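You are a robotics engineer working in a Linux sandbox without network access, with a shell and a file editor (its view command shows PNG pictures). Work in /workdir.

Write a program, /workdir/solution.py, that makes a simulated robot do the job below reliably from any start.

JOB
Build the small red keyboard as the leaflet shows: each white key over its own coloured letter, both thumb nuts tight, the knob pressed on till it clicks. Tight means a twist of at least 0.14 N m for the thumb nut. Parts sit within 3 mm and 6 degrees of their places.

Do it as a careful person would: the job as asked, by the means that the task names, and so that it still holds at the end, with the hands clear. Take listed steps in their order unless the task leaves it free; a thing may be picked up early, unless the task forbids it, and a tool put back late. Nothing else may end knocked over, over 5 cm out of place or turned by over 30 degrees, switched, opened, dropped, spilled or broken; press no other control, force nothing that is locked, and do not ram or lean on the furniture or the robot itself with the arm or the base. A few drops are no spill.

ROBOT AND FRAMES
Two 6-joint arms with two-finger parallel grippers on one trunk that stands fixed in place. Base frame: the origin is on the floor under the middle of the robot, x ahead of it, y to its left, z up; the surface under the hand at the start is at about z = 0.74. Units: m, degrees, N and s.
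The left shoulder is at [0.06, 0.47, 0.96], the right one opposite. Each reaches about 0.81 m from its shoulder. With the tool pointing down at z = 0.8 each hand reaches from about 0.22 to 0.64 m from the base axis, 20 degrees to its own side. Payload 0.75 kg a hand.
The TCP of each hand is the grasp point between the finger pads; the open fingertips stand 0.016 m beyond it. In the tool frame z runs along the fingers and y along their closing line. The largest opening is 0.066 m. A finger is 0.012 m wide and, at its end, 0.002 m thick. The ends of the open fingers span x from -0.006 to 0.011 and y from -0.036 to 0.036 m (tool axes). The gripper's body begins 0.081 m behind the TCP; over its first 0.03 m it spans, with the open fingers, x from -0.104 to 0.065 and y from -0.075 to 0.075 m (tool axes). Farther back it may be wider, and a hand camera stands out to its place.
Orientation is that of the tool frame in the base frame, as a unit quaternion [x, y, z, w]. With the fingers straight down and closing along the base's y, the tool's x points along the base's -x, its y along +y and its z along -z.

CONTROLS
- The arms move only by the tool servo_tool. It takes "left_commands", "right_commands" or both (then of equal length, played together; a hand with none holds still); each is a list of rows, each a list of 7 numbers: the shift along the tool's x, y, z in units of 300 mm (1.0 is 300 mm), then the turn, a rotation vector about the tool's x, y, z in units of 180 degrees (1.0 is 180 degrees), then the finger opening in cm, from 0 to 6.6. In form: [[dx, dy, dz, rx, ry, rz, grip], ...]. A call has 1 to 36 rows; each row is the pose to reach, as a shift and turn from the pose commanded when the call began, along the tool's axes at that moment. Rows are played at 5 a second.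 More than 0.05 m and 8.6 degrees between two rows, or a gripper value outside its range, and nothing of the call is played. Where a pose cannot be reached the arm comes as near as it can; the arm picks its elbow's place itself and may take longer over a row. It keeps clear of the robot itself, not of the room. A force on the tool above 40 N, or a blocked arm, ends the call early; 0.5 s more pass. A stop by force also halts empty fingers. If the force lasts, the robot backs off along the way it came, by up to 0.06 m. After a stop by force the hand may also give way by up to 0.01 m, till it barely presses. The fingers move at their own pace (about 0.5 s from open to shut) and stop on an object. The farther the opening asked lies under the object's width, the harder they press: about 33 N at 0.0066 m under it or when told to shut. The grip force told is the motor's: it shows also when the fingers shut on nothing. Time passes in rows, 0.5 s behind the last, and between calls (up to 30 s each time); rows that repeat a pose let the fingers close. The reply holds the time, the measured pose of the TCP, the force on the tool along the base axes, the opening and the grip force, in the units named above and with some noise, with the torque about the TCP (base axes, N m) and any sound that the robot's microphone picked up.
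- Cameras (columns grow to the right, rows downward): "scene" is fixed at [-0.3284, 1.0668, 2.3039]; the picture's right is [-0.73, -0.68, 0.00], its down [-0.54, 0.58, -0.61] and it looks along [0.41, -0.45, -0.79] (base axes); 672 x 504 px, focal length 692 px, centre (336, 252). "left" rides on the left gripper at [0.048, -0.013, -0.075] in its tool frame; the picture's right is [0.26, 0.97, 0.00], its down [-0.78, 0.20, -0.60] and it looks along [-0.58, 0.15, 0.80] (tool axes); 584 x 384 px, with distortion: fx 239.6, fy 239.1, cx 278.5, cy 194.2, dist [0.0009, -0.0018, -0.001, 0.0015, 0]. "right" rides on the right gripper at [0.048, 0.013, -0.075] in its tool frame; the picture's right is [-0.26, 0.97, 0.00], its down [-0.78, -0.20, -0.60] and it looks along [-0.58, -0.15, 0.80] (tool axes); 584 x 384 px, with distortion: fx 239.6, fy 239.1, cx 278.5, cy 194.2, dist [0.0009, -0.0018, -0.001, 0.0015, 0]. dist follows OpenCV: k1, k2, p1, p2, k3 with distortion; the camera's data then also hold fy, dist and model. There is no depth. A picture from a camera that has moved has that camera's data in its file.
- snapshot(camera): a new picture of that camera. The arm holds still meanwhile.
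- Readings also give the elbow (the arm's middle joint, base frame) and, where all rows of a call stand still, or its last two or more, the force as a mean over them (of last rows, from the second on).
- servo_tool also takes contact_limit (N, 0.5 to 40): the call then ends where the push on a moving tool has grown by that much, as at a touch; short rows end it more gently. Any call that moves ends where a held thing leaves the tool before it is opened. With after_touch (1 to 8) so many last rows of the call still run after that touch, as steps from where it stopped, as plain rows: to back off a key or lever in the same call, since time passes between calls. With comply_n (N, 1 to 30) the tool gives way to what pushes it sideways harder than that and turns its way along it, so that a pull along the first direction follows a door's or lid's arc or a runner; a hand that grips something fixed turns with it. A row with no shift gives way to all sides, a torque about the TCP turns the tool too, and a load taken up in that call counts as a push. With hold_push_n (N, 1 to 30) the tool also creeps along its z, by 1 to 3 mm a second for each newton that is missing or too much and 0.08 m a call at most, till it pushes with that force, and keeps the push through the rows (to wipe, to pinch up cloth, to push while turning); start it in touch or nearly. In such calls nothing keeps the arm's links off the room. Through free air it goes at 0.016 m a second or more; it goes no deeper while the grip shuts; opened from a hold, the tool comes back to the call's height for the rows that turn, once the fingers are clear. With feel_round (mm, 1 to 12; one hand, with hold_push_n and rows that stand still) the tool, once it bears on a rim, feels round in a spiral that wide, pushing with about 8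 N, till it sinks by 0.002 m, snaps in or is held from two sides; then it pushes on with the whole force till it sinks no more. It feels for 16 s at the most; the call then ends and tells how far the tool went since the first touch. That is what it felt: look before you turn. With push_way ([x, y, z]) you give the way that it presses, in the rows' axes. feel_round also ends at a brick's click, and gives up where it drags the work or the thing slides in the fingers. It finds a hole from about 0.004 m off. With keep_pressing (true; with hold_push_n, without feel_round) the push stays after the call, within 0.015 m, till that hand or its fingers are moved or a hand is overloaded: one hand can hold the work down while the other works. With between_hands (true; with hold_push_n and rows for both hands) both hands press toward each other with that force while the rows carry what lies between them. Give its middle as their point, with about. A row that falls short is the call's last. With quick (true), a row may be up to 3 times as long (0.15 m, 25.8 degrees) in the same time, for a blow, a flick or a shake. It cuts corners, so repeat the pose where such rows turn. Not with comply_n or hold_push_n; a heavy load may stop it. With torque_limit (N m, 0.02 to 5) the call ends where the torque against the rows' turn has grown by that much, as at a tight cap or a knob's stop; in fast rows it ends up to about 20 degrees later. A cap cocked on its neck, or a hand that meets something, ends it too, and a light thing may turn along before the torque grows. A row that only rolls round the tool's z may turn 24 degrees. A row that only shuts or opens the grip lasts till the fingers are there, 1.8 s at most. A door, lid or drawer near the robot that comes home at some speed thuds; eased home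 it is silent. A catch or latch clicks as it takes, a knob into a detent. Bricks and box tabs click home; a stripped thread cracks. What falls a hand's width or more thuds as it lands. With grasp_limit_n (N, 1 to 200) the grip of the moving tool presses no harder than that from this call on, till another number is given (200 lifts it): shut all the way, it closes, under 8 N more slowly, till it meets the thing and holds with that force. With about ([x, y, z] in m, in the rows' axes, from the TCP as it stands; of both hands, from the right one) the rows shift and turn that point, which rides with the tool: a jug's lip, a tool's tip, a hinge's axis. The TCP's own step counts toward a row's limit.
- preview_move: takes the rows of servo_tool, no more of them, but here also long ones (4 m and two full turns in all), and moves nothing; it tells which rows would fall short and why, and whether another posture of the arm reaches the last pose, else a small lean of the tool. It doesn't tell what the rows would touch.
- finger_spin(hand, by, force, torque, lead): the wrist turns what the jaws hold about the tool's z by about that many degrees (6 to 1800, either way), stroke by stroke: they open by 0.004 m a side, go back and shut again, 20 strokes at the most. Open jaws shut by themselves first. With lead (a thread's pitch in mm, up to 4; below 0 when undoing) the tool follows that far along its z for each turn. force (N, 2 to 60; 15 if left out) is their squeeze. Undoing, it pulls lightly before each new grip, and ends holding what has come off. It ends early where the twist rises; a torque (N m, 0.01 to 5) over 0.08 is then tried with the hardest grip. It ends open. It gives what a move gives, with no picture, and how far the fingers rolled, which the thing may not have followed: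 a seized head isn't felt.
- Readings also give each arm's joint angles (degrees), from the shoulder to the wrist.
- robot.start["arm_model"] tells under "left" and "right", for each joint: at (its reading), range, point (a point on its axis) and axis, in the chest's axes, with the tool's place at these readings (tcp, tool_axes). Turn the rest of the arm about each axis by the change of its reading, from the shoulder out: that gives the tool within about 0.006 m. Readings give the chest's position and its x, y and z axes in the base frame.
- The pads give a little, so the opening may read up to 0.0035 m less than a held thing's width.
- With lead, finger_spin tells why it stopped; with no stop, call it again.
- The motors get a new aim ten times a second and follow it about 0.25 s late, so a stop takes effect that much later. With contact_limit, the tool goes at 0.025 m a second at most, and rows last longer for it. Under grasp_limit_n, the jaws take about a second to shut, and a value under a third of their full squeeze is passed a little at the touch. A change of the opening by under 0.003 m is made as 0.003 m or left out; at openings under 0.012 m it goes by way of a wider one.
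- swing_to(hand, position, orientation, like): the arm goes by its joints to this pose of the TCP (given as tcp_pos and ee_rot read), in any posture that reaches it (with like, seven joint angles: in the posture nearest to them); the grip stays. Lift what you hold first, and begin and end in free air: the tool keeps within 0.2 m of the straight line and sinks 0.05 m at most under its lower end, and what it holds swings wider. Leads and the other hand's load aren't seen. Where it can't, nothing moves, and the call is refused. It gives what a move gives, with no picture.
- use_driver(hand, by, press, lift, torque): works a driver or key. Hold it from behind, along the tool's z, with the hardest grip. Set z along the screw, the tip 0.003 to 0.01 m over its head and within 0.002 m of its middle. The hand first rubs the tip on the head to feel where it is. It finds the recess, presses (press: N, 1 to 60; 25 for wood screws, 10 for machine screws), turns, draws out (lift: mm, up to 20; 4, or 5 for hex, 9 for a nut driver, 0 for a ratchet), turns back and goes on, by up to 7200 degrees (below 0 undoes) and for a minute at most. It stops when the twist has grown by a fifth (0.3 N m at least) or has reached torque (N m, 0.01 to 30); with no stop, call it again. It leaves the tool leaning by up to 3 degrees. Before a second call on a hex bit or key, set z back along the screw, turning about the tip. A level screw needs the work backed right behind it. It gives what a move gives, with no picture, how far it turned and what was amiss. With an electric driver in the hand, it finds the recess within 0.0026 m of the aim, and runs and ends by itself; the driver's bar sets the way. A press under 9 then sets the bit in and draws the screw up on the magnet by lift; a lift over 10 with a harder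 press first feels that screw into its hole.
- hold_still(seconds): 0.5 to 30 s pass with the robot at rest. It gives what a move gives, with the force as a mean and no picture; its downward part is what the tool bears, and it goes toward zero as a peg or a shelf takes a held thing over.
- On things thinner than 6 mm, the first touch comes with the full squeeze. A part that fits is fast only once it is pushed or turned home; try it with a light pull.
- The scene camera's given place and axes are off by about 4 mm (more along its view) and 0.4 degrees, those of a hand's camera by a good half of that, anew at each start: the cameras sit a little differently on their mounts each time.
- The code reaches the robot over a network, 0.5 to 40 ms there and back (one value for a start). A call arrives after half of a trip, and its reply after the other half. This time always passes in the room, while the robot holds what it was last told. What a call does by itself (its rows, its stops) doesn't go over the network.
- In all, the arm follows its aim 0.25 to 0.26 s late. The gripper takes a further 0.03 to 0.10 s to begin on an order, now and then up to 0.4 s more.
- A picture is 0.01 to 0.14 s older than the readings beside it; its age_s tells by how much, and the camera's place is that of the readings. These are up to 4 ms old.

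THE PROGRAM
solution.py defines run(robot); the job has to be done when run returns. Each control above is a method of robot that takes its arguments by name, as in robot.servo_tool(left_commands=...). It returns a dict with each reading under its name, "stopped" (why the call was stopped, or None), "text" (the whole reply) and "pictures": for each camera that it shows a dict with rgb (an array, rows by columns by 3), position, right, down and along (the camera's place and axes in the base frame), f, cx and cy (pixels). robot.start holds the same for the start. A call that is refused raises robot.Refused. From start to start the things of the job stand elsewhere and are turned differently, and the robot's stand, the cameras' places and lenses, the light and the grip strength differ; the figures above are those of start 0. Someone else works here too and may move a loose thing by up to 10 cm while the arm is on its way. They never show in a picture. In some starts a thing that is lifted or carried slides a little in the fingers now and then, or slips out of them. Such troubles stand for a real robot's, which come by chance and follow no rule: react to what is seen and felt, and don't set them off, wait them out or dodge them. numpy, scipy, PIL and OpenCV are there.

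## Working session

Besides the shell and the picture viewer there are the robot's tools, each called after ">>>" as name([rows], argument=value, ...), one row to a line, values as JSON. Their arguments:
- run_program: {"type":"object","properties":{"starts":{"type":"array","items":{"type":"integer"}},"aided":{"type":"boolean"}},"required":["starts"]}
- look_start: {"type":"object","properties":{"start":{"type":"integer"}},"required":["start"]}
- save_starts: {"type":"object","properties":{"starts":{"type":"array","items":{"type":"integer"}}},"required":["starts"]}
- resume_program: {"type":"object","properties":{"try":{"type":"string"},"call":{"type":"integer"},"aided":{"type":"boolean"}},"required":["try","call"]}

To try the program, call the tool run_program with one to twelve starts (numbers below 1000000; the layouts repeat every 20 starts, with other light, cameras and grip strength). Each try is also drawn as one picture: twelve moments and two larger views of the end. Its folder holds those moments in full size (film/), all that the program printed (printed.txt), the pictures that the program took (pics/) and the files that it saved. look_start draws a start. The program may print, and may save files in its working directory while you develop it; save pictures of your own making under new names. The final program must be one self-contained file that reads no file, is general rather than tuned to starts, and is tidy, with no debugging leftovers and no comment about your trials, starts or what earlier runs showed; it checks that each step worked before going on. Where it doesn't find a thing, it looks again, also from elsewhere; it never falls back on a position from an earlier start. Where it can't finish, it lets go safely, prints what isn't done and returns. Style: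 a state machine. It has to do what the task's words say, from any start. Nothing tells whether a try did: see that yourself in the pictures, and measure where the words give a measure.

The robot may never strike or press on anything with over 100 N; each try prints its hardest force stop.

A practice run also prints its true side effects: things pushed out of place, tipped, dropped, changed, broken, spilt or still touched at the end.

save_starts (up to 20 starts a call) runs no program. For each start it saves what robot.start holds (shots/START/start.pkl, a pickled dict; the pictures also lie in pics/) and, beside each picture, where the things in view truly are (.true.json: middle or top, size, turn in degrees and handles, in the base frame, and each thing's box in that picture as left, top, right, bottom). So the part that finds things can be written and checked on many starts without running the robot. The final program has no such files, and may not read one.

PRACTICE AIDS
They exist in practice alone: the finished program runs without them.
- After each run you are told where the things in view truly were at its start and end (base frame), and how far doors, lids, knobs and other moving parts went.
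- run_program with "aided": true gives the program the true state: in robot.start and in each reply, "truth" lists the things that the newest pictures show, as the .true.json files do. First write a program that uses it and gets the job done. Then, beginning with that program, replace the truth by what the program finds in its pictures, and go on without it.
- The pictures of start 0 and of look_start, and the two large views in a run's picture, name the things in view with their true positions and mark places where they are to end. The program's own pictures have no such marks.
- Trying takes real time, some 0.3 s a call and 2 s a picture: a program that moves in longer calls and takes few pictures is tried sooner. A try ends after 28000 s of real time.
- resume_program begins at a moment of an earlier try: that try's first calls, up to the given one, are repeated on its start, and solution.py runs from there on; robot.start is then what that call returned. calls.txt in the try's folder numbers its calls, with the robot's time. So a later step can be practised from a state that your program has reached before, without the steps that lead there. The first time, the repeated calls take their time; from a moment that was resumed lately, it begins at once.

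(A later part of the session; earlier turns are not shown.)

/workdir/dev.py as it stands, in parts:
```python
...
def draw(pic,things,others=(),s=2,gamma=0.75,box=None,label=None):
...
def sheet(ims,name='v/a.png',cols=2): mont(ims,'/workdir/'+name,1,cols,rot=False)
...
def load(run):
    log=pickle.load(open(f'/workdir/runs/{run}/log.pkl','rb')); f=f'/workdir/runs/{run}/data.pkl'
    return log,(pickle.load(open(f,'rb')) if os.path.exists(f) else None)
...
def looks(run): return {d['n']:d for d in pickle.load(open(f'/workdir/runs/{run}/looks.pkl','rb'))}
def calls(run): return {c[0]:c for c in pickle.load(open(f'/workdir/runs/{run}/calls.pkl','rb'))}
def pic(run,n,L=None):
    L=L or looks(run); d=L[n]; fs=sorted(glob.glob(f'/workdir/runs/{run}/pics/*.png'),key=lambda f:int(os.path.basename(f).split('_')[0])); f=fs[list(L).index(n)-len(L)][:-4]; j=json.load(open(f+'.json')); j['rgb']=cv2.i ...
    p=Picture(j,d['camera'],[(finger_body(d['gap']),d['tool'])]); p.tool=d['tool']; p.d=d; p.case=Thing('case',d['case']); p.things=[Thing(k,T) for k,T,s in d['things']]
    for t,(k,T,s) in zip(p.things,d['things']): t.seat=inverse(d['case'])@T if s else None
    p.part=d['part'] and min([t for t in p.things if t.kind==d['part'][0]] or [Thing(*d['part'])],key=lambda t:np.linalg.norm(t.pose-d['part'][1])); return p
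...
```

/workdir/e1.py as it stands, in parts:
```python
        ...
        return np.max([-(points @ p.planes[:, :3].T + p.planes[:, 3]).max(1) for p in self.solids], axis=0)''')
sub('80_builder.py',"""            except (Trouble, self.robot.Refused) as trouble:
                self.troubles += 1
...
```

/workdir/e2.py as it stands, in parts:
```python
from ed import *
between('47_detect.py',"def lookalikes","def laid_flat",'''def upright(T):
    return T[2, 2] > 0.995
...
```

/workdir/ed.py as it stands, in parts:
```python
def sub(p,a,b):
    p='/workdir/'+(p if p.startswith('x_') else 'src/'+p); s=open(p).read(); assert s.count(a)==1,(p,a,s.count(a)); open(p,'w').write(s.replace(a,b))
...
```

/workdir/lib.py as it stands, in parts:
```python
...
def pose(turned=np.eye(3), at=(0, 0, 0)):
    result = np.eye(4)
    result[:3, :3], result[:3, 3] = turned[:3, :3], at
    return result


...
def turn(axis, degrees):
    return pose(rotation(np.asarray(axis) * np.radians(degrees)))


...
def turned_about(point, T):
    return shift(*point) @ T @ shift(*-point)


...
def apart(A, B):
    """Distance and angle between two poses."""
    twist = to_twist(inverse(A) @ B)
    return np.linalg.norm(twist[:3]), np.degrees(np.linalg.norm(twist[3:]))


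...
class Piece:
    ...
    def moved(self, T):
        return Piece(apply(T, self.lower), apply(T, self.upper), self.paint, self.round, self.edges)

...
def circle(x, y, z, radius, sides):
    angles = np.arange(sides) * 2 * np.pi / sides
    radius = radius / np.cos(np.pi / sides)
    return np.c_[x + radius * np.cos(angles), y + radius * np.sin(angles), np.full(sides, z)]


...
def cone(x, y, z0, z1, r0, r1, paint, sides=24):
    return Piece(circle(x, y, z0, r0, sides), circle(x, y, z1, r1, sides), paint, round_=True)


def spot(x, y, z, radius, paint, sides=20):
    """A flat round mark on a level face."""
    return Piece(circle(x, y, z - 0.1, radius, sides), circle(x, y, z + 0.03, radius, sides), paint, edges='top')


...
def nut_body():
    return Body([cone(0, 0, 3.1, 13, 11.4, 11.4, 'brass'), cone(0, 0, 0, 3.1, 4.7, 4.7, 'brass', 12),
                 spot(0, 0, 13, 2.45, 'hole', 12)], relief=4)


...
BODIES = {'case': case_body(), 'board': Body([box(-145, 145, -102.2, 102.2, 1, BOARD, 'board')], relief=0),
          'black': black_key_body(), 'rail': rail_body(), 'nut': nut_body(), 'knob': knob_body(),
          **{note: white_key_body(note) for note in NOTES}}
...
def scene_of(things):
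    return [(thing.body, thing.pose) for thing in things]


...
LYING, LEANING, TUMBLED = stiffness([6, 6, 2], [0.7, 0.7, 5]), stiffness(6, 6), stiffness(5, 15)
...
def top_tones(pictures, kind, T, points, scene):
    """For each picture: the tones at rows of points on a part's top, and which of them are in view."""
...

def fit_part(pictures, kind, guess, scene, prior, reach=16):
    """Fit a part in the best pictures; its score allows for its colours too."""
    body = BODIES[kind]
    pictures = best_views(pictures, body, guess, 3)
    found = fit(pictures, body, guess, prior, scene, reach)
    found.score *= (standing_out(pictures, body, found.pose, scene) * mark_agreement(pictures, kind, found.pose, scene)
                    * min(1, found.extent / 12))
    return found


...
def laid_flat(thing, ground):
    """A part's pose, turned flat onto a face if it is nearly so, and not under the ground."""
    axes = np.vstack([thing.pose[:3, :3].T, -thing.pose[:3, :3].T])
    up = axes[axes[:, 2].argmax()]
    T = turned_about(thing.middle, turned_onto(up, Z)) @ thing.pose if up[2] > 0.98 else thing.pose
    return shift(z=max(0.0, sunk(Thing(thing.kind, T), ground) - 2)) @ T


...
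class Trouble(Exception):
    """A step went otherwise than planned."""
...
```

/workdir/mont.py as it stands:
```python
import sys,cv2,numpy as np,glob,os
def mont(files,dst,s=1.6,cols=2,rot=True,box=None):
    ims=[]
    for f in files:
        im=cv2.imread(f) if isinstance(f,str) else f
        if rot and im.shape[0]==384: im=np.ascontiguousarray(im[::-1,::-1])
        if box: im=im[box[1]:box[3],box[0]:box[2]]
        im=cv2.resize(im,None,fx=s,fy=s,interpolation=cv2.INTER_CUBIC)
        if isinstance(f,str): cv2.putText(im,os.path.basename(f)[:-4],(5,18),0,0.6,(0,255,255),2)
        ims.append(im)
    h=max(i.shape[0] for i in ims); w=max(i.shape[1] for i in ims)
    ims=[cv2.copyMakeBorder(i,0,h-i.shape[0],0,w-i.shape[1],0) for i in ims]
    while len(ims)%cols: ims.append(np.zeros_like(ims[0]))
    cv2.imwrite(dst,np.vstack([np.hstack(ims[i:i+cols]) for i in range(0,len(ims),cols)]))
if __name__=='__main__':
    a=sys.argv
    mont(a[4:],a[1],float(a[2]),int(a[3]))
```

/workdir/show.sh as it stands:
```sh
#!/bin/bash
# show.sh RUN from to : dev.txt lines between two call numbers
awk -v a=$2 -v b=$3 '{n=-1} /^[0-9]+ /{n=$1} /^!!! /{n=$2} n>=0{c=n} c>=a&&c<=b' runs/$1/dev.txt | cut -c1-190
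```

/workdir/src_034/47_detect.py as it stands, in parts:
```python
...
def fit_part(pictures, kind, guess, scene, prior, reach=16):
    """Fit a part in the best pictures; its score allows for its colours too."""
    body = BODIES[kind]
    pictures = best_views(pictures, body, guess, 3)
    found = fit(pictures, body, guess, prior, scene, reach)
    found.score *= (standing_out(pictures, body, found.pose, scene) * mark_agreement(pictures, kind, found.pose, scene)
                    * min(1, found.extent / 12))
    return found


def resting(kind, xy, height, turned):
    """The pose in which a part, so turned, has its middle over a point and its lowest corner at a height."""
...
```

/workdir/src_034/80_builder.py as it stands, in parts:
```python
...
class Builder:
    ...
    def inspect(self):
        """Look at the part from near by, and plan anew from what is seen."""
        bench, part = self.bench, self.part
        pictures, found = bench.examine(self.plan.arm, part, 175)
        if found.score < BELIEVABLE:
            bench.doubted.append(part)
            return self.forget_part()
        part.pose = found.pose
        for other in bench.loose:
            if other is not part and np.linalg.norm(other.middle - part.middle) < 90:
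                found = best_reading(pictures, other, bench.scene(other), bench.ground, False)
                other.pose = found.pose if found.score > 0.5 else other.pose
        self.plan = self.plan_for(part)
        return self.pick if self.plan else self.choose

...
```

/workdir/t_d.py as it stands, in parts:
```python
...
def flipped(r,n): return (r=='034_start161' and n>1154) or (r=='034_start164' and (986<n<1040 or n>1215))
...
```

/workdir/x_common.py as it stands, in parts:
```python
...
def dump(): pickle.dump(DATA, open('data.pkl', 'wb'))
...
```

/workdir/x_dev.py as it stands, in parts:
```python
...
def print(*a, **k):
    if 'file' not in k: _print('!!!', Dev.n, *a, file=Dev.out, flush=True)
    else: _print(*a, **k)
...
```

```bash
cd /workdir; export OMP_NUM_THREADS=1 OPENBLAS_NUM_THREADS=1; python - <<'E'
from ed import *
sub('25_parts.py',"""cone(0, 0, 0, 3.1, 4.7, 4.7, 'brass', 12),
                 spot(0, 0, 13, 2.45, 'hole', 12)], relief=4)""","""cone(0, 0, 0, 3.1, 6.7, 6.7, 'brass', 12),
                 spot(0, 0, 13, 2.45, 'hole', 12), spot(0, 0, 0, 2.8, 'hole', 12).moved(turn(X, 180))], relief=4)""")
sub('47_detect.py',"""def fit_part(""",'''def unevenness(pictures, T, scene):
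    """How much the brightness wavers between the hole and the rim of an upright nut."""
    bends = [0.0]
    for tones, free in top_tones(pictures, 'nut', T, [circle(0, 0, 13, r, 36) for r in np.arange(4, 10.1, 0.5)], scene):
        light = ndimage.gaussian_filter(tones[..., 0], (0.6, 1), mode=('nearest', 'wrap'))
        bends += list(np.abs(light[:-6] + light[6:] - 2 * light[3:-3])[free[:-6] & free[6:]])
    return np.percentile(bends, 90)


def right_way_up(pictures, T, scene):
    """A flat-lying nut's pose; its outline is the same either way up, but only one face is plain."""
    over = turned_about(BODIES['nut'].pieces[0].middle, turn(X, 180))
    T = T if T[2, 2] > 0 else T @ over
    return T @ over if unevenness(pictures, T, scene) > 0.2 else T


def fit_part(''')
E
cat > t_c.py <<'E'
from dev import *
import lib
from t_d import flipped
rows=[]
for run in sorted(glob.glob('runs/03[1234]*'))[int(sys.argv[1])::2]:
    if not os.path.exists(run+'/looks.pkl'): continue
    run=run[5:]; L=looks(run); ns=list(L)
    for n,d in L.items():
        if d['part'] and d['part'][0]=='nut' and d['state'] in ('inspect','pick'):
            p=pic(run,n,L); t=p.part
            sc=scene_of([x for x in p.things if x is not t]+[p.case])
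            if abs(t.pose[2,2])<0.97: continue
            f=fit_part([p],'nut',laid_flat(t,lambda p:740),sc,LYING)
            if f.score>0.4:
                g=fit_part([p],'nut',f.pose@turned_about(BODIES['nut'].pieces[0].middle,turn(X,180)),sc,LYING)
                rows.append((run,n,d['state'],flipped(run,n),round(f.score,2),round(g.score,2),round(unevenness([p],f.pose,sc),3)))
pickle.dump(rows,open('cache/un%s.pkl'%sys.argv[1],'wb'))
E
python -c "import dev"; python t_c.py 0 & python t_c.py 1; wait; python - <<'E'
import pickle,numpy as np
R=sum([pickle.load(open('/workdir/cache/un%d.pkl'%i,'rb')) for i in (0,1)],[])
print(len(R))
for r in sorted(R,key=lambda r:-r[6])[:22]: print(r)
print(np.percentile([r[4]-r[5] for r in R if not r[3]],[0,5,50,95]))
E
```

```text
238
('032_start172', 711, 'inspect', False, np.float64(0.63), np.float64(0.63), np.float64(0.413))
('034_start164', 1009, 'pick', True, np.float64(0.76), np.float64(0.81), np.float64(0.358))
('033_start192', 708, 'inspect', False, np.float64(0.68), np.float64(0.67), np.float64(0.356))
('032_start172', 714, 'inspect', False, np.float64(0.68), np.float64(0.66), np.float64(0.355))
('033_start192', 705, 'inspect', False, np.float64(0.62), np.float64(0.6), np.float64(0.33))
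('034_start164', 1033, 'pick', True, np.float64(0.79), np.float64(0.8), np.float64(0.327))
('031_start152', 142, 'inspect', False, np.float64(0.64), np.float64(0.64), np.float64(0.318))
('034_start164', 1235, 'inspect', True, np.float64(0.81), np.float64(0.82), np.float64(0.289))
('034_start164', 1029, 'inspect', True, np.float64(0.76), np.float64(0.79), np.float64(0.277))
('034_start161', 1179, 'pick', True, np.float64(0.74), np.float64(0.72), np.float64(0.275))
('031_start152', 146, 'inspect', False, np.float64(0.65), np.float64(0.64), np.float64(0.273))
('034_start164', 1240, 'pick', True, np.float64(0.77), np.float64(0.77), np.float64(0.258))
('034_start161', 1175, 'inspect', True, np.float64(0.74), np.float64(0.76), np.float64(0.233))
('034_start164', 1005, 'inspect', True, np.float64(0.74), np.float64(0.74), np.float64(0.226))
('032_start165', 950, 'inspect', False, np.float64(0.73), np.float64(0.71), np.float64(0.163))
('032_start171', 635, 'inspect', False, np.float64(0.79), np.float64(0.75), np.float64(0.147))
('032_start174', 792, 'inspect', False, np.float64(0.79), np.float64(0.75), np.float64(0.143))
('031_start154', 137, 'pick', False, np.float64(0.74), np.float64(0.66), np.float64(0.137))
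('032_start174', 796, 'pick', False, np.float64(0.8), np.float64(0.72), np.float64(0.13))
('032_start165', 817, 'inspect', False, np.float64(0.74), np.float64(0.69), np.float64(0.129))
('032_start171', 639, 'pick', False, np.float64(0.75), np.float64(0.68), np.float64(0.129))
('031_start140', 173, 'inspect', False, np.float64(0.78), np.float64(0.75), np.float64(0.125))
[-0.01  0.01  0.04  0.11]
```

```bash
cd /workdir; export OMP_NUM_THREADS=1 OPENBLAS_NUM_THREADS=1; python - <<'E'
from ed import *
sub('47_detect.py',"""                    * min(1, found.extent / 12))
    return found
""","""                    * min(1, found.extent / 12))
    if kind == 'nut' and abs(found.pose[2, 2]) > 0.97:
        found.pose = right_way_up(pictures, found.pose, scene)
    return found
""")
sub('80_builder.py',"""        part.pose = found.pose
        goal = part.pose @ grasp.tool
        self.failed.append(grasp)
""","""        planned, part.pose = part.pose, found.pose
        if apart(planned, part.pose)[1] > 90:
            raise Trouble('the part lies the other way up')
        goal = part.pose @ grasp.tool
        self.failed.append(grasp)
""")
E
./show.sh 033_start192 700 760 | cut -c1-170 | head -40;  ./show.sh 034_start185 470 560
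```

```text
702 CHOOSE left thumb nut
    plan nut [291.9 -26.2 751. ] tilt 0 left cost 0.0 tips [0. 0. 4.] pitch 0 open 36 
702 INSPECT
    [705] seen nut 0.80/37 [291.9 -26.2 751. ] [   5.7   -0.6    3.    66.9   -0.2 -167. ]
    [708] seen nut 0.78/76 [291.9 -26.2 751. ] [   5.9   -0.6    1.7   62.6   -5.6 -160.9]
    examined nut 0.78 [293.4 -26.7 751. ] tilt 43
    plan nut [293.4 -26.7 751. ] tilt 43 left cost 3.9 tips [ 0.  -1.   4.1] pitch 15 open 36 rest [321.8  30.  746. ] tilt 0
708 PICK
    [712] hover 0.81/33 [ 0.3 -0.3  0.8 -0.1  0.1 -0. ]
    settle 3 calls 0.40
    gap 21.8 at [-0.3 -2.1 -0.7  0.4  0.2 -0.1]
718 SET_DOWN
    [724] see_load 0.58/34 [ 0.2  0.6 -0.1 -1.  -0.5  0.2]
    held True [ 10.   -0.7   1.7  -0.  -33.    0.4]
729 CHOOSE left thumb nut
    plan nut [321.8  30.  752.5] tilt 0 left cost 0.0 tips [0. 0. 4.] pitch 0 open 36 
729 INSPECT
    [733] seen nut 0.81/37 [321.8  30.  752.5] [ 0.7  5.1  0.9 -0.   0.1  0.1]
    plan nut [324.9  25.9 753.4] tilt 0 left cost 0.0 tips [0. 0. 4.] pitch 0 open 36 
733 PICK
    [737] hover 0.80/38 [-0.1  0.   0.2  0.1  0.1  0. ]
    settle 1 calls 0.61
    gap 21.8 at [-0.2 -0.   0.4 -0.1 -0.3  0.1]
742 ALIGN
    [749] see_load 0.81/34 [ 0.2  0.1  0.2  0.8 -0.1  0. ]
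    held True [-0.4  0.2  0.6 -0.1  0.8  0. ]
    [749] follow_case 0.68/676 [-0.4 -0.2  1.3  0.1  0.  -0.1]
    settle 4 calls 0.28
753 THREAD
    [757] see_load 0.74/35 [ 0.   0.   0.2 -0.1 -0.2  0. ]
    held True [-0.3  0.1  0.8 -0.3  0.7  0. ]
    off seat [ 0.2 -0. ]
758 RUN_DOWN
    [762] stroke [125.    0.  285.    8.2   0.1] turned 285 False tips [ 1.  -0.2  6.4]
    [766] stroke [125.    0.  285.    8.2   0.1] turned 285 False tips [0.2 0.2 5.8]
    [770] stroke [125.    0.  285.    8.2   0.1] turned 285 False tips [-0.1  0.   5.4]
    [774] stroke [125.    0.  285.    8.2   0.1] turned 285 False tips [ 0.3 -0.9  5.2]
    [778] stroke [125.    0.  285.    8.2   0.1] turned 285 False tips [ 0.4 -0.7  4.7]
    [784] stroke [125.    0.  285.    8.2   0.1] turned 285 False tips [-1.4  0.2  6.4]
      [787]  stopped in row 27 (left hand): the torque grew by the amount asked; the commanded pose is now the measured one
!!! 480 pick: the part has slipped from the fingers
480 RECOVER
482 SEARCH
    forgot ['black']
    [494] seen B 0.40/164 [441.1 348.8 752.7] [ 1.1  0.7  0.3  0.1 -1.   0.2]
    [497] seen B 0.67/252 [441.1 348.8 752.7] [ 1.3  0.7 -0.3  0.4 -4.   0.2]
    examined B 0.67 [440.5 349.  753.4] tilt 93
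    [500] seen black 0.60/67 [458.2 325.1 748.2] [0.7 0.1 0.2 0.3 1.  0.4]
    [503] seen black 0.62/146 [458.2 325.1 748.2] [-1.4  0.1 -0.1  0.5  1.7 -0.6]
    examined black 0.62 [458.1 325.2 749.1] tilt 91
    closer 17 [('B', [440, 349, 753], 92), ('black', [458, 325, 749], 90)] missing []
503 CHOOSE white key B
    plan B [440.5 349.  753.4] tilt 93 left cost 7.0 tips [ 4.1  3.  10. ] pitch 90 open 34 rest [347.    7.1 923.6] tilt 50
503 INSPECT
    [506] seen B 0.71/90 [440.5 349.  753.4] [-0.2 -0.   0.6 -0.2  3.1 -0.7]
    [509] seen B 0.63/218 [440.5 349.  753.4] [-0.  -0.6  0.4 -0.1  2.2 -1.3]
    examined B 0.63 [441.2 348.8 753.7] tilt 91
    plan B [441.2 348.8 753.7] tilt 91 left cost 6.9 tips [ 4.1  3.  10. ] pitch 90 open 34 rest [347.    7.1 923.6] tilt 50
509 PICK
    [513] hover 0.65/143 [ 0.  -1.8  0.2  0.4 -1.1 -1.7]
    settle 2 calls 0.76
    gap 19.0 at [ 0.3 -0.7 -0.5  0.1  0.1 -0. ]
518 HAND_OVER
    [523] see_load 0.84/97 [ 2.8  3.8  1.3  0.5 -2.1  0.8]
    held True [-3.6  1.9  2.   2.1  0.8  0.5]
    [526] hand_over 0.51/113 [-3.9  0.6  3.9 -1.8  1.4  2.7]
!!! 529 hand_over: the fingers have not closed on the part
529 RECOVER
531 HAND_OVER
    [535] see_load 0.85/88 [-0.7 -0.9 -0.2  0.2 -0.3 -1.6]
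    held True [-2.2  1.8  1.3  2.3 -0.8  0.7]
    [538] hand_over 0.41/86 [-2.6  0.9  3.8 -1.7 -0.2  2.7]
!!! 541 hand_over: the fingers have not closed on the part
541 RECOVER
543 HAND_OVER
    [547] see_load 0.85/86 [-0.8 -0.3 -0.1  0.  -0.1 -2. ]
    held True [-1.2  1.7  0.6  2.4 -2.7  0.8]
    [550] hand_over 0.50/105 [-2.1  3.5  5.4 -4.6 -0.2  2.6]
!!! 553 hand_over: the fingers have not closed on the part
553 RECOVER
555 HAND_OVER
    [559] see_load 0.86/88 [-0.1 -0.4 -0.  -0.  -0.  -0.1]
    held True [-0.8  1.7  0.5  2.4 -2.8  0.7]
    [562] hand_over 0.42/85 [-1.7 -3.6  4.3 -1.9 -0.4  2.7]
```

```bash
cd /workdir; export OMP_NUM_THREADS=1 OPENBLAS_NUM_THREADS=1; cat > t_b.py <<'E'
from dev import *
run='034_start185'; L=looks(run); C=calls(run); ims=[]
for n in range(518,545):
    c=C[n]; r=c[4]; print(n,c[1],c[2],list(c[3])[:1],'gaps',r.get('left_finger_gap'),r.get('right_finger_gap'),r.get('right_ft_force'),[(t['name'],np.round(np.array(t['centre'])*1000).tolist(),t['yaw'],t.get('tilt')) for t in r.get('truth',[]) if t['centre'][2]>0.85])
for n in (523,526,535,538):
    p=pic(run,n,L); t=p.part; ims.append(draw(p,[(t.body,t.pose)],s=1.3,label=n))
sheet(ims,cols=2)
E
python t_b.py; grep -c HAND_OVER runs/03[234]*/dev.txt | grep -v ":0"; grep -h "hand_over [01]" runs/03[234]*/dev.txt | cut -c1-80
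```

```text
518 pick servo_tool ['left_commands'] gaps 0.019 0.0359 [0.1, -0.6, 0.4] []
519 hand_over servo_tool ['left_commands'] gaps 0.019 0.0359 [0.3, -0.8, 0.8] [('piano key', [440.0, 341.0, 854.0], 5.0, 89)]
520 hand_over servo_tool ['left_commands'] gaps 0.019 0.0359 [0.0, 0.1, 0.0] [('piano key', [353.0, 14.0, 924.0], 71.0, 129)]
521 hand_over servo_tool ['left_commands'] gaps 0.019 0.0359 [0.2, -0.2, 0.6] [('piano key', [347.0, -4.0, 927.0], 72.0, 131)]
522 hand_over hold_still ['seconds'] gaps 0.019 0.0359 [-0.8, -0.2, -0.3] [('piano key', [347.0, -4.0, 927.0], 72.0, 131)]
523 hand_over snapshot ['camera'] gaps None None None [('piano key', [347.0, -4.0, 927.0], 72.0, 131)]
524 hand_over servo_tool ['right_commands'] gaps 0.019 0.0359 [-9.4, -6.9, 0.2] [('piano key', [347.0, -5.0, 927.0], 72.0, 131)]
525 hand_over hold_still ['seconds'] gaps 0.019 0.0359 [-8.9, -6.7, -0.3] [('piano key', [347.0, -5.0, 927.0], 72.0, 131)]
526 hand_over snapshot ['camera'] gaps None None None [('piano key', [347.0, -5.0, 927.0], 72.0, 131)]
527 hand_over servo_tool ['right_commands'] gaps 0.019 0.0359 [0.4, -0.6, 2.1] [('piano key', [347.0, -5.0, 927.0], 72.0, 131)]
528 hand_over servo_tool ['right_commands'] gaps 0.019 0.0359 [-6.4, -6.2, 0.5] [('piano key', [348.0, -5.0, 927.0], 72.0, 131)]
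529 hand_over servo_tool ['right_commands'] gaps 0.0187 0.012 [-4.3, -5.6, 1.3] [('piano key', [347.0, -5.0, 927.0], 70.0, 130)]
530 recover servo_tool ['right_commands'] gaps 0.0187 0.0218 [-8.8, -8.3, 0.6] [('piano key', [347.0, -5.0, 927.0], 70.0, 130)]
531 recover servo_tool ['right_commands'] gaps 0.0187 0.0218 [8.5, 6.5, -2.3] [('piano key', [348.0, -6.0, 927.0], 70.0, 130)]
532 hand_over servo_tool ['right_commands'] gaps 0.0187 0.0218 [6.7, 1.8, 1.3] [('piano key', [348.0, -6.0, 927.0], 70.0, 130)]
533 hand_over servo_tool ['left_commands'] gaps 0.0187 0.0218 [7.1, 2.5, 0.1] [('piano key', [345.0, -8.0, 929.0], 69.0, 131)]
534 hand_over hold_still ['seconds'] gaps 0.0187 0.0218 [5.5, 1.6, 0.0] [('piano key', [346.0, -8.0, 930.0], 69.0, 131)]
535 hand_over snapshot ['camera'] gaps None None None [('piano key', [346.0, -8.0, 930.0], 69.0, 131)]
536 hand_over servo_tool ['right_commands'] gaps 0.0187 0.0359 [-8.6, -6.2, 0.4] [('piano key', [346.0, -8.0, 930.0], 69.0, 131)]
537 hand_over hold_still ['seconds'] gaps 0.0187 0.0359 [-9.3, -6.2, -0.8] [('piano key', [346.0, -8.0, 930.0], 69.0, 131)]
538 hand_over snapshot ['camera'] gaps None None None [('piano key', [346.0, -8.0, 930.0], 69.0, 131)]
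539 hand_over servo_tool ['right_commands'] gaps 0.0187 0.0359 [4.5, 2.6, -0.9] [('piano key', [346.0, -8.0, 930.0], 69.0, 131)]
540 hand_over servo_tool ['right_commands'] gaps 0.0187 0.0359 [2.0, 0.6, 2.6] [('piano key', [347.0, -8.0, 930.0], 69.0, 131)]
541 hand_over servo_tool ['right_commands'] gaps 0.0187 0.012 [-3.3, -2.2, 2.3] [('piano key', [346.0, -9.0, 930.0], 66.0, 130)]
542 recover servo_tool ['right_commands'] gaps 0.0187 0.0221 [1.2, -0.3, 3.2] [('piano key', [346.0, -9.0, 930.0], 66.0, 130)]
543 recover servo_tool ['right_commands'] gaps 0.0187 0.0221 [9.2, 5.8, -2.2] [('piano key', [346.0, -9.0, 930.0], 66.0, 130)]
544 hand_over servo_tool ['right_commands'] gaps 0.0187 0.0221 [7.3, 0.7, 1.5] [('piano key', [346.0, -9.0, 930.0], 66.0, 130)]
runs/032_start168/dev.txt:1
runs/032_start175/dev.txt:2
runs/032_start176/dev.txt:1
runs/033_start188/dev.txt:1
runs/034_start161/dev.txt:1
runs/034_start162/dev.txt:1
runs/034_start164/dev.txt:1
runs/034_start183/dev.txt:1
runs/034_start185/dev.txt:10
runs/034_start191/dev.txt:1
runs/034_start194/dev.txt:1
runs/034_start196/dev.txt:4
runs/034_start198/dev.txt:3
runs/034_start199/dev.txt:1
    [272] hand_over 0.80/149 [-1.6 -2.3 -0.2 -0.3  0.9 -1.4]
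    [295] hand_over 0.78/101 [-0.9 -2.2 -1.1 -0.3  1.8 -0.2]
    [366] hand_over 0.83/177 [-1.1  0.6  2.4 -2.   0.8 -0.9]
    [619] hand_over 0.81/72 [-0.1 -2.9 -3.9 -0.3  2.5 -0.5]
    [263] hand_over 0.83/139 [-0.7 -1.6  0.4 -0.3  1.3 -1.3]
    [785] hand_over 0.82/71 [-1.  -0.6 -1.6  0.3  1.6  0.5]
    [679] hand_over 0.77/73 [-0.6 -1.6 -1.9 -0.  -1.9 -0.4]
    [735] hand_over 0.72/71 [ 0.1 -0.6  2.2 -0.3  0.2 -0.1]
    [832] hand_over 0.76/62 [-0.4 -2.3 -0.4 -0.3 -0.1  0.6]
    [526] hand_over 0.51/113 [-3.9  0.6  3.9 -1.8  1.4  2.7]
    [538] hand_over 0.41/86 [-2.6  0.9  3.8 -1.7 -0.2  2.7]
    [550] hand_over 0.50/105 [-2.1  3.5  5.4 -4.6 -0.2  2.6]
    [562] hand_over 0.42/85 [-1.7 -3.6  4.3 -1.9 -0.4  2.7]
    [604] hand_over 0.52/115 [-4.2  1.4  0.1  0.6  0.3  3.6]
    [616] hand_over 0.42/84 [-2.9  0.5  1.2 -0.6 -0.2  3. ]
    [628] hand_over 0.52/115 [-2.  -0.5  1.2  1.1 -0.2  3. ]
    [640] hand_over 0.40/86 [-2.2  0.7  3.6 -1.7 -0.1  1.7]
    [680] hand_over 0.45/113 [-3.7  0.2  2.  -0.8  0.4  3.8]
    [692] hand_over 0.48/111 [-4.6  3.6  0.6 -1.5  1.6  3. ]
    [759] hand_over 0.82/116 [ 0.7  0.  -0.4 -0.   3.  -0.2]
    [605] hand_over 0.80/113 [-0.4 -0.5  0.7  0.2  1.5  0.4]
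    [641] hand_over 0.68/178 [ 1.8 -1.   5.4 -4.   0.8  0.6]
    [655] hand_over 0.68/180 [ 4.2 -1.4  5.4 -4.   0.9  0.1]
    [669] hand_over 0.65/156 [ 3.1  0.1  3.9 -1.7 -1.3 -0.4]
    [829] hand_over 0.84/72 [-1.2 -0.7  0.7  0.5  1.6  0.7]
    [764] hand_over 0.80/86 [ 2.   2.1 -6.9  1.6 -4.7  0.7]
    [870] hand_over 0.73/83 [ 1.3  1.  -1.  -0.3 -3.3 -0.5]
    [1036] hand_over 0.76/88 [ 0.7 -6.1  3.1 -0.1  0.9  0.2]
    [632] hand_over 0.85/65 [3.7 0.  2.5 0.7 0.3 0.2]
```

View /workdir/v/a.png

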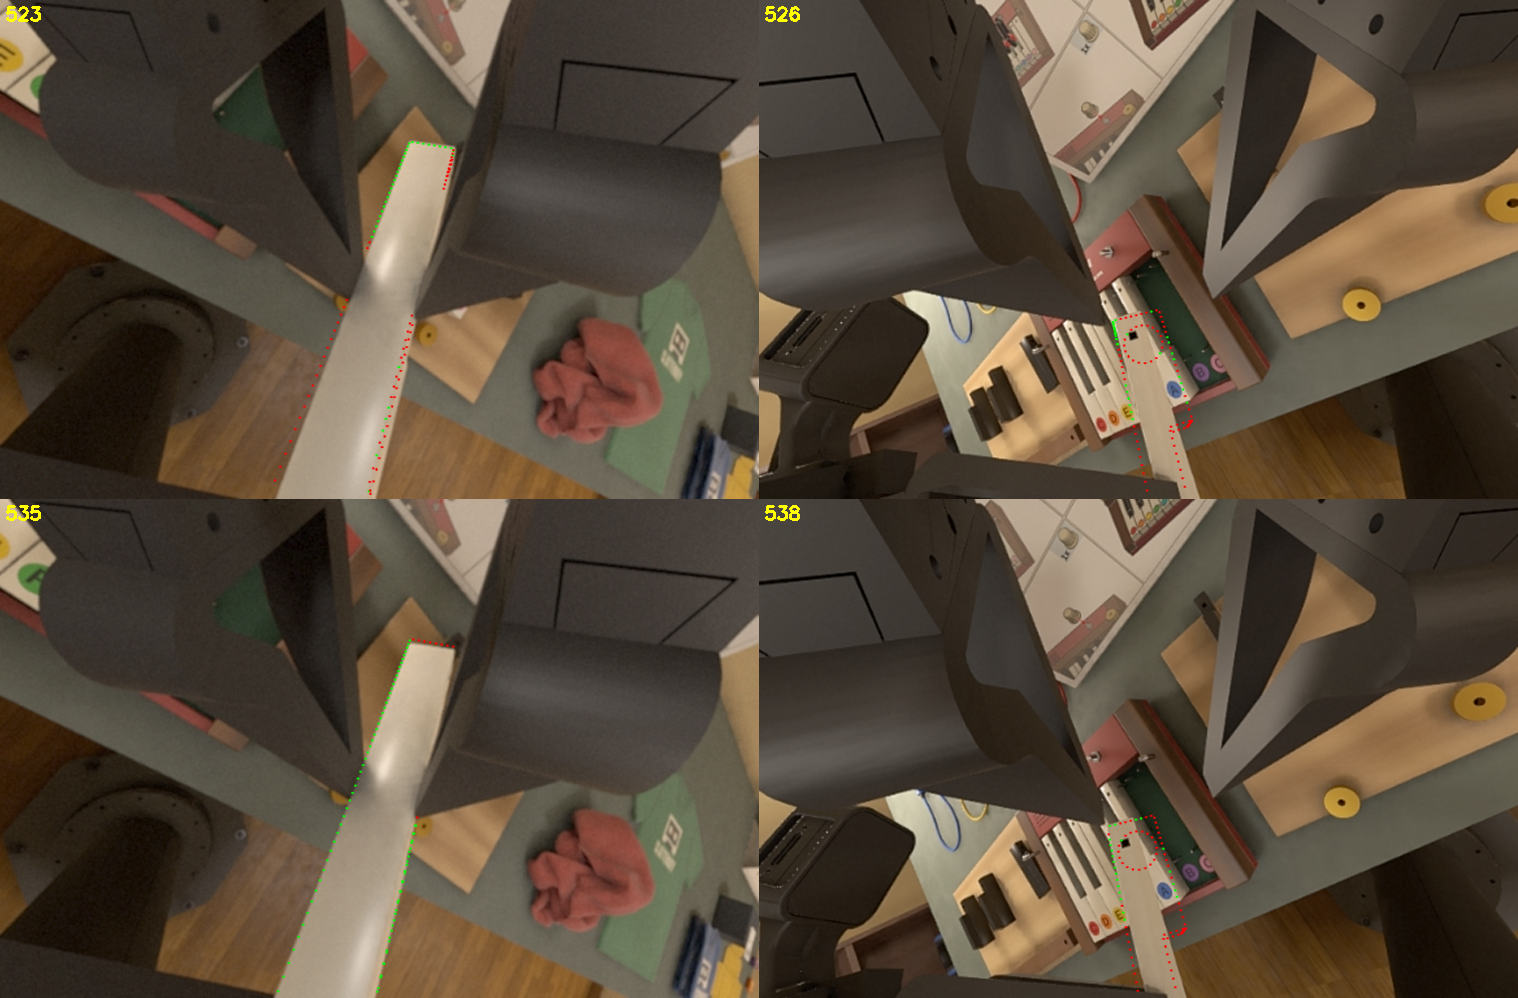

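```bash
cd /workdir; ./show.sh 034_start196 560 800 | grep -v "settle\|off seat\|follow_case" | cut -c1-175 | head -130
```

```text
!!! 570 pick: the part has slipped from the fingers
570 RECOVER
572 SEARCH
    forgot []
    [584] seen C' 0.82/175 [466.5 -32.6 760. ] [ 0.6 -0.2  1.  -0.3 -2.9 -0.1]
    closer 17 [("C'", [466, -33, 761], 1)] missing []
584 CHOOSE white key C'
    plan C' [466.4 -32.7 760.9] tilt 1 right cost 4.4 tips [  0. -30.  13.] pitch 0 open 36 rest [406.3   0.  746. ] tilt 0
584 INSPECT
    [587] seen C' 0.84/167 [466.4 -32.7 760.9] [-0.1  0.2  0.1 -0.2  1.2  0.1]
    plan C' [466.5 -32.8 761.1] tilt 0 right cost 4.2 tips [  0. -30.  13.] pitch 0 open 36 rest [406.3   0.  746. ] tilt 0
587 PICK
    [591] hover 0.81/192 [ 0.1  0.2 -0.2  0.2 -0.8 -0. ]
    gap 21.8 at [ 0.7  1.6 -0.9 -0.4  0.3 -0.4]
    DROP C' [435.9 -65.5 837.1]
!!! 601 pick: the part has slipped from the fingers
601 RECOVER
603 SEARCH
    forgot []
    [615] seen C' 0.71/167 [436.  -57.9 760. ] [-3.2  0.4 -0.   0.4  1.2  2. ]
    [618] seen C' 0.71/285 [436.  -57.9 760. ] [-0.6  0.3 -0.2  0.2  0.5 -0.2]
    examined C' 0.71 [435.7 -58.1 760.5] tilt 91
    closer 17 [("C'", [436, -58, 761], 91)] missing []
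618 CHOOSE white key C'
    plan C' [435.7 -58.1 760.5] tilt 91 right cost 6.6 tips [-5.6 25.  10. ] pitch 90 open 34 rest [345.1  -7.1 924.8] tilt 59
618 INSPECT
    [621] seen C' 0.71/173 [435.7 -58.1 760.5] [-2.2 -0.3  0.3  0.2  0.5  2.1]
    [624] seen C' 0.71/300 [435.7 -58.1 760.5] [ 0.2 -0.1  0.1  0.  -0.2 -0.2]
    examined C' 0.71 [435.8 -58.1 760.4] tilt 91
    plan C' [435.8 -58.1 760.4] tilt 91 right cost 6.6 tips [-5.6 25.  10. ] pitch 90 open 34 rest [345.1  -7.1 924.8] tilt 59
624 PICK
    [628] hover 0.71/169 [-3.3 -0.1  0.3 -0.   0.9 -1.4]
    gap 19.2 at [-0.9  0.1 -0.2 -0.2 -0.1  0.1]
632 HAND_OVER
    [637] see_load 0.68/114 [-1.2  0.7  0.7  0.7  1.6  1.5]
    held True [-0.6 -1.6  1.4 -1.7 -1.5 -0.3]
    [641] hand_over 0.68/178 [ 1.8 -1.   5.4 -4.   0.8  0.6]
!!! 644 hand_over: the fingers have not closed on the part
644 RECOVER
646 HAND_OVER
    [651] see_load 0.69/120 [-2.9 -0.7 -0.1  0.   0.1 -5.3]
    held True [-1.5 -1.5  2.  -1.8  3.8 -0.2]
    [655] hand_over 0.68/180 [ 4.2 -1.4  5.4 -4.   0.9  0.1]
!!! 658 hand_over: the fingers have not closed on the part
658 RECOVER
660 HAND_OVER
    [665] see_load 0.67/132 [-2.7 -0.7 -0.2  0.3 -0.1 -5.3]
    held True [-2.3 -1.4  2.4 -1.8  9.1 -0.4]
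    [669] hand_over 0.65/156 [ 3.1  0.1  3.9 -1.7 -1.3 -0.4]
674 SET_DOWN
    [682] see_load 0.66/135 [ 1.2 -0.1  0.5  0.2  1.1 -0.1]
    held True [-0.8  1.7 -0.5  1.1  0.2 -0.1]
686 CHOOSE white key C'
    plan C' [406.3 -10.  756. ] tilt 0 left cost 0.2 tips [  0. -30.  13.] pitch 0 open 36 
686 INSPECT
    [691] seen C' 0.08/151 [406.3 -10.  756. ] [ 0.6  1.5  3.4 -0.4  0.1  0.1]
    [695] seen C' 0.02/349 [406.3 -10.  756. ] [ 0.5  1.4  2.8 -0.1 -0.9  0. ]
    plan C' [407.4 -11.  758.8] tilt 1 left cost 1.8 tips [ 0. 25. 13.] pitch 0 open 36 
695 PICK
    [699] hover 0.84/193 [-0.6  0.5  1.3  0.5 -0.7 -0. ]
    gap 21.4 at [ 0.1 -0.9  1.6  0.1  0.3  0.3]
703 ALIGN
    [710] see_load 0.80/165 [-0.6 -0.2  0.8  0.1 -0.6  0.9]
    held True [ 0.5  1.2  2.6  0.6 -0.1  0.9]
724 INSERT
    [728] see_load 0.83/122 [ 0.   0.4 -0.3  0.1  0.  -0.2]
    held True [ 0.1  1.1  2.3  0.6 -0.2  0.7]
730 CHECK
    [735] seen_in_seat 0.86/99 [ 0.   0.2  0.3 -0.1 -0.1 -0.1]
735 CHOOSE black key 1
    plan black [473.4 666.7 759.6] tilt 0 left cost 0.0 tips [ 0.  -8.  16.5] pitch 0 open 25 
735 INSPECT
    [738] seen black 0.74/81 [473.4 666.7 759.6] [-0.4  0.3  0.  -0.5  0.7  0.4]
    plan black [473.9 666.9 759.6] tilt 1 left cost 0.1 tips [ 0.  -8.  16.5] pitch 0 open 25 
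738 PICK
    [742] hover 0.71/98 [ 0.2 -0.8  1.4  0.6 -0.2  0.1]
    gap 10.9 at [ 0.2 -0.2 -1.1 -0.   0.1 -0.1]
747 ALIGN
    [753] see_load 0.76/70 [ 0.4  1.2 -1.5 -0.3  0.2 -0.5]
    held True [ 1.7  0.4 -2.5  0.2 -0.3 -0.5]
758 INSERT
    [762] see_load 0.76/65 [ 0.4  0.   0.2  0.  -0.6 -0.1]
    held True [ 1.7  0.4 -2.3 -0.4 -0.3 -0.7]
764 CHECK
    [769] seen_in_seat 0.62/88 [-0.3  0.3 -0.9  0.6 -0.2 -0.4]
769 CHOOSE black key 2
    plan black [470.6 584.2 759.3] tilt 1 left cost 0.1 tips [ 0.  -8.  16.5] pitch 0 open 25 
769 INSPECT
    [772] seen black 0.75/81 [470.6 584.2 759.3] [-0.7  0.2  0.3 -0.  -0.2  0.5]
    plan black [470.9 584.9 759.6] tilt 1 left cost 0.1 tips [ 0.  -8.  16.5] pitch 0 open 25 
772 PICK
    [776] hover 0.71/99 [ 0.3 -1.1  1.5  0.8 -0.   0. ]
    gap 10.9 at [-0.1 -0.9  0.3  0.2 -0.3  0.4]
    DROP black [466.  584.4 839.6]
!!! 783 pick: the part has slipped from the fingers
783 RECOVER
785 SEARCH
    forgot []
    [797] seen black 0.52/85 [468.1 586.6 750.6] [-0.8  0.5 -0.4 -0.1 -1.   1.1]
    [800] seen black 0.53/187 [468.1 586.6 750.6] [-0.1  0.5 -0.1  0.1  0.1  1.3]
    examined black 0.53 [468.6 586.7 750.6] tilt 89
    closer 17 [('black', [469, 587, 751], 88)] missing []
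800 CHOOSE black key 2
    plan black [468.6 586.7 750.6] tilt 89 left cost 7.3 tips [ -2.2 -24.   15.5] pitch 90 open 45 rest [342.1  11.  922.4] tilt 60
800 INSPECT
    [804] seen black 0.55/90 [468.6 586.7 750.6] [ 0.4  0.  -0.2 -0.1 -1.1  1.3]
    [808] seen black 0.54/208 [468.6 586.7 750.6] [ 0.3  0.1 -0.   0.  -0.3  1. ]
    examined black 0.54 [468.6 586.7 750.8] tilt 89
    plan black [468.6 586.7 750.8] tilt 89 left cost 7.3 tips [ -2.2 -24.   15.5] pitch 90 open 45 rest [342.1  11.  922.4] tilt 60
```

```bash
cd /workdir; export OMP_NUM_THREADS=1 OPENBLAS_NUM_THREADS=1; cat > t_b.py <<'E'
from dev import *
run='034_start196'; L=looks(run); C=calls(run); ims=[]
for n in (641,642,643,644,655,656,657,658,669,670,671,672,673):
    c=C[n]; r=c[4]; print(n,c[1],c[2],list(c[3])[:1],'gaps',r.get('left_finger_gap'),r.get('right_finger_gap'),r.get('left_ft_force'),[(t['name'],np.round(np.array(t['centre'])*1000).tolist(),t['yaw'],t.get('tilt')) for t in r.get('truth',[]) if t['centre'][2]>0.85])
for n in (621,624,637,641,655,669):
    p=pic(run,n,L); t=p.part; ims.append(draw(p,[(t.body,t.pose)],s=1.1,label=n))
sheet(ims,cols=2)
E
python t_b.py;  ./show.sh 034_start196 808 1100 | grep -v "settle\|off seat\|follow_case\|held\|see_load\|^[0-9]* [A-Z_]*$" | cut -c1-150 | head -70
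```

```text
641 hand_over snapshot ['camera'] gaps None None None [('wide piano key', [354.0, -2.0, 930.0], -48.0, 58)]
642 hand_over servo_tool ['left_commands'] gaps 0.0358 0.0192 [9.6, -7.0, -3.2] [('wide piano key', [354.0, -3.0, 930.0], -48.0, 58)]
643 hand_over servo_tool ['left_commands'] gaps 0.0358 0.0192 [-1.4, 2.1, 3.4] [('wide piano key', [354.0, -3.0, 931.0], -48.0, 58)]
644 hand_over servo_tool ['left_commands'] gaps 0.0 0.0192 [1.2, -0.5, 2.7] [('wide piano key', [359.0, -7.0, 931.0], -51.0, 58)]
655 hand_over snapshot ['camera'] gaps None None None [('wide piano key', [355.0, -5.0, 930.0], -51.0, 58)]
656 hand_over servo_tool ['left_commands'] gaps 0.0358 0.0192 [9.9, -6.2, -1.6] [('wide piano key', [355.0, -5.0, 930.0], -51.0, 58)]
657 hand_over servo_tool ['left_commands'] gaps 0.0358 0.0192 [4.7, -2.6, 2.2] [('wide piano key', [355.0, -5.0, 930.0], -51.0, 58)]
658 hand_over servo_tool ['left_commands'] gaps 0.0 0.0192 [4.1, -1.6, 0.7] [('wide piano key', [358.0, -8.0, 930.0], -54.0, 59)]
669 hand_over snapshot ['camera'] gaps None None None [('wide piano key', [356.0, -4.0, 934.0], -54.0, 58)]
670 hand_over servo_tool ['left_commands'] gaps 0.0358 0.0192 [10.6, -6.3, -0.8] [('wide piano key', [356.0, -4.0, 934.0], -54.0, 58)]
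671 hand_over servo_tool ['left_commands'] gaps 0.0358 0.0192 [0.9, 0.2, 2.6] [('wide piano key', [356.0, -4.0, 934.0], -54.0, 58)]
672 hand_over servo_tool ['left_commands'] gaps 0.0214 0.0192 [-2.7, 3.1, 2.6] [('wide piano key', [356.0, -4.0, 934.0], -54.0, 58)]
673 hand_over servo_tool ['right_commands'] gaps 0.0214 0.0333 [-2.3, 1.7, 1.9] [('wide piano key', [356.0, -4.0, 933.0], -54.0, 58)]
    [812] hover 0.52/89 [ 0.9 -1.3 -0.2  0.  -0.2 -1.3]
    gap 30.7 at [-0.4  0.4 -0.1  0.1 -0.1 -0.2]
    [829] hand_over 0.84/72 [-1.2 -0.7  0.7  0.5  1.6  0.7]
846 CHOOSE black key 2
    plan black [356.7  30.  761.5] tilt 0 left cost 0.0 tips [ 0.  -8.  16.5] pitch 0 open 25 
    [851] seen black 0.61/88 [356.7  30.  761.5] [ 0.9  0.6  2.7  0.3  1.1 -0.6]
    plan black [355.7  29.2 764.3] tilt 1 left cost 0.1 tips [ 0.  -8.  16.5] pitch 0 open 25 
    [855] hover 0.70/100 [ 0.3 -0.7  0.4  0.4 -0.3  0.6]
    gap 10.9 at [-0.4 -0.8  0.3  0.2  0.   0.1]
    DROP black [358.4  31.6 827.9]
!!! 866 pick: the part has slipped from the fingers
    forgot []
    [881] seen black 0.41/79 [456.  -70.3 773. ] [ -9.   -3.7   3.   -8.4   4.6 178.7]
    [884] seen black 0.21/143 [456.  -70.3 773. ] [-8.5  2.  -0.7 -1.4  2.9 -0.5]
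    examined black 0.21 [458.5 -78.  774. ] tilt 179
    [888] seen black 0.25/120 [460.8 146.  754.3] [-5.   0.3 -0.7  0.3  2.4  1.6]
    [891] seen black 0.23/183 [460.8 146.  754.3] [  -5.2    2.3    0.7   -5.6    1.  -178.3]
    examined black 0.35 [469.6 152.  749.3] tilt 89
    [894] seen black 0.30/72 [367.6  28.  765.1] [-2.5  5.7 -1.6  0.2  9.6 -0.6]
    [897] seen black 0.27/195 [367.6  28.  765.1] [-4.2  1.4 -4.9  0.1  9.6  0.1]
    examined black 0.27 [368.1  26.5 770.5] tilt 180
    [900] seen black 0.33/74 [376.1 148.8 743. ] [-2.8  1.6  1.   1.   0.2 -0.4]
    [903] seen black 0.35/145 [376.1 148.8 743. ] [-2.1  1.7  1.2  1.1  0.6  0.4]
    examined black 0.35 [377.5 149.9 741. ] tilt 89
    closer 16 [] missing ['black']
903 CHOOSE black key 2
    plan black [467.4 502.7 760.3] tilt 0 left cost 0.0 tips [ 0.  -8.  16.5] pitch 0 open 25 
    [907] seen black 0.75/81 [467.4 502.7 760.3] [-0.2 -0.  -0.1  0.   0.6 -0. ]
    plan black [467.4 502.7 760.2] tilt 1 left cost 0.0 tips [ 0.  -8.  16.5] pitch 0 open 25 
    [911] hover 0.72/98 [-0.  -1.   1.2  0.8  0.2 -0.1]
    gap 10.9 at [-1.1 -0.1 -0.5  0.3 -0.1  0.1]
    [931] seen_in_seat 0.65/89 [-0.3  0.1 -0.2  0.6 -0.1 -0.2]
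931 CHOOSE black key 3
    plan black [525.3  64.  764.2] tilt 0 left cost 4.6 tips [  0. -24.  18.] pitch 15 open 25 rest [476.8  81.8 746. ] tilt 0
    [935] seen black 0.71/91 [525.3  64.  764.2] [ 1.3 -1.  -1.3  0.4  0.5 -0.3]
    plan black [524.   62.9 763. ] tilt 1 left cost 3.4 tips [  0.  -24.   16.5] pitch 0 open 25 
    [940] hover 0.59/88 [ 1.   0.2 -1.7 -0.1 -1.4 -0.4]
    gap 11.2 at [ 0.2 -0.2  1.8 -0.2 -0.   0. ]
    [967] seen_in_seat 0.67/90 [-0.4  0.2 -0.7  1.4 -0.5 -0.1]
967 CHOOSE black key 4
    plan black [468.3 -81.2 766.4] tilt 2 right cost 3.5 tips [ 0.  -8.  16.5] pitch 0 open 25 rest [377.  -0. 746.] tilt 0
    [971] seen black 0.83/84 [468.3 -81.2 766.4] [ 1.5  1.2 -2.  -0.4 -1.9  0.1]
    plan black [469.6 -82.1 764.3] tilt 0 right cost 3.5 tips [ 0.  -8.  16.5] pitch 0 open 25 rest [377.  -0. 746.] tilt 0
    [975] hover 0.79/99 [-0.3 -0.2  0.2  1.1  0.1  0.1]
    gap 10.9 at [-0.9 -0.2  0.8  0.1 -0.1 -0.1]
988 CHOOSE black key 4
    plan black [376.8   0.  761.5] tilt 0 left cost 0.1 tips [ 0.  -8.  16.5] pitch 0 open 25 
    [993] seen black 0.09/82 [376.8   0.  761.5] [-0.3 -1.5 -0.8  0.  -0.1 -2.6]
    [996] seen black 0.08/270 [376.8   0.  761.5] [ 3.7 -1.6 -1.4 -0.3  1.8 -1.9]
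    examined black 0.34 [373.4  27.8 754.1] tilt 90
    forgot []
    [1010] seen black 0.56/75 [375.6  -6.2 773.2] [ 0.7 -0.1 -0.6  0.1 -0.2  0.2]
    [1013] seen black 0.55/221 [375.6  -6.2 773.2] [ 0.7 -0.  -0.6  0.2 -0.3  0.2]
    examined black 0.55 [375.6  -6.7 772.4] tilt 17
    [1017] seen black 0.00/86 [267.1  22.8 742.6] [-0.5 -6.1 -3.   0.  -0.3 -3.9]
    [1020] seen black 0.07/172 [267.1  22.8 742.6] [ 2.1 -6.5 -1.8 -0.5  0.1 -2.1]
    examined black 0.07 [265.3  16.6 740.1] tilt 90
    [1023] seen black 0.12/95 [383.4 145.6 751.8] [ 6.3 -0.6  1.6 -2.7 -2.6  0.4]
    [1026] seen black 0.14/243 [383.4 145.6 751.8] [ 5.9 -4.1  1.3 -2.5 -1.2  0.4]
    examined black 0.25 [419.8 140.9 753.6] tilt 3
    [1029] seen black 0.18/73 [373.5  26.7 748. ] [   2.9    0.    30.  -177.8   26.5    1.5]
    [1032] seen black 0.17/143 [373.5  26.7 748. ] [ 6.   0.8 -0.3  1.8  0.3 -3.1]
    examined black 0.41 [373.2  28.4 753.2] tilt 85
    closer 17 [('black', [376, -7, 772], 17), ('black', [373, 28, 753], 84)] missing []
1032 CHOOSE black key 4
    plan black [373.2  28.4 753.2] tilt 85 left cost 9.8 tips [  0.8 -24.   15.5] pitch 90 open 39 rest [341.3  10.9 923.2] tilt 64
    [1036] seen black 0.36/76 [373.2  28.4 753.2] [ 3.1  0.6 -0.7  0.6 -4.8  1.5]
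    [1040] seen black 0.39/147 [373.2  28.4 753.2] [ 1.7  0.3 -0.2 -0.1 -4.4  0.2]
    examined black 0.39 [373.3  27.9 753.7] tilt 89
    forgot []
```

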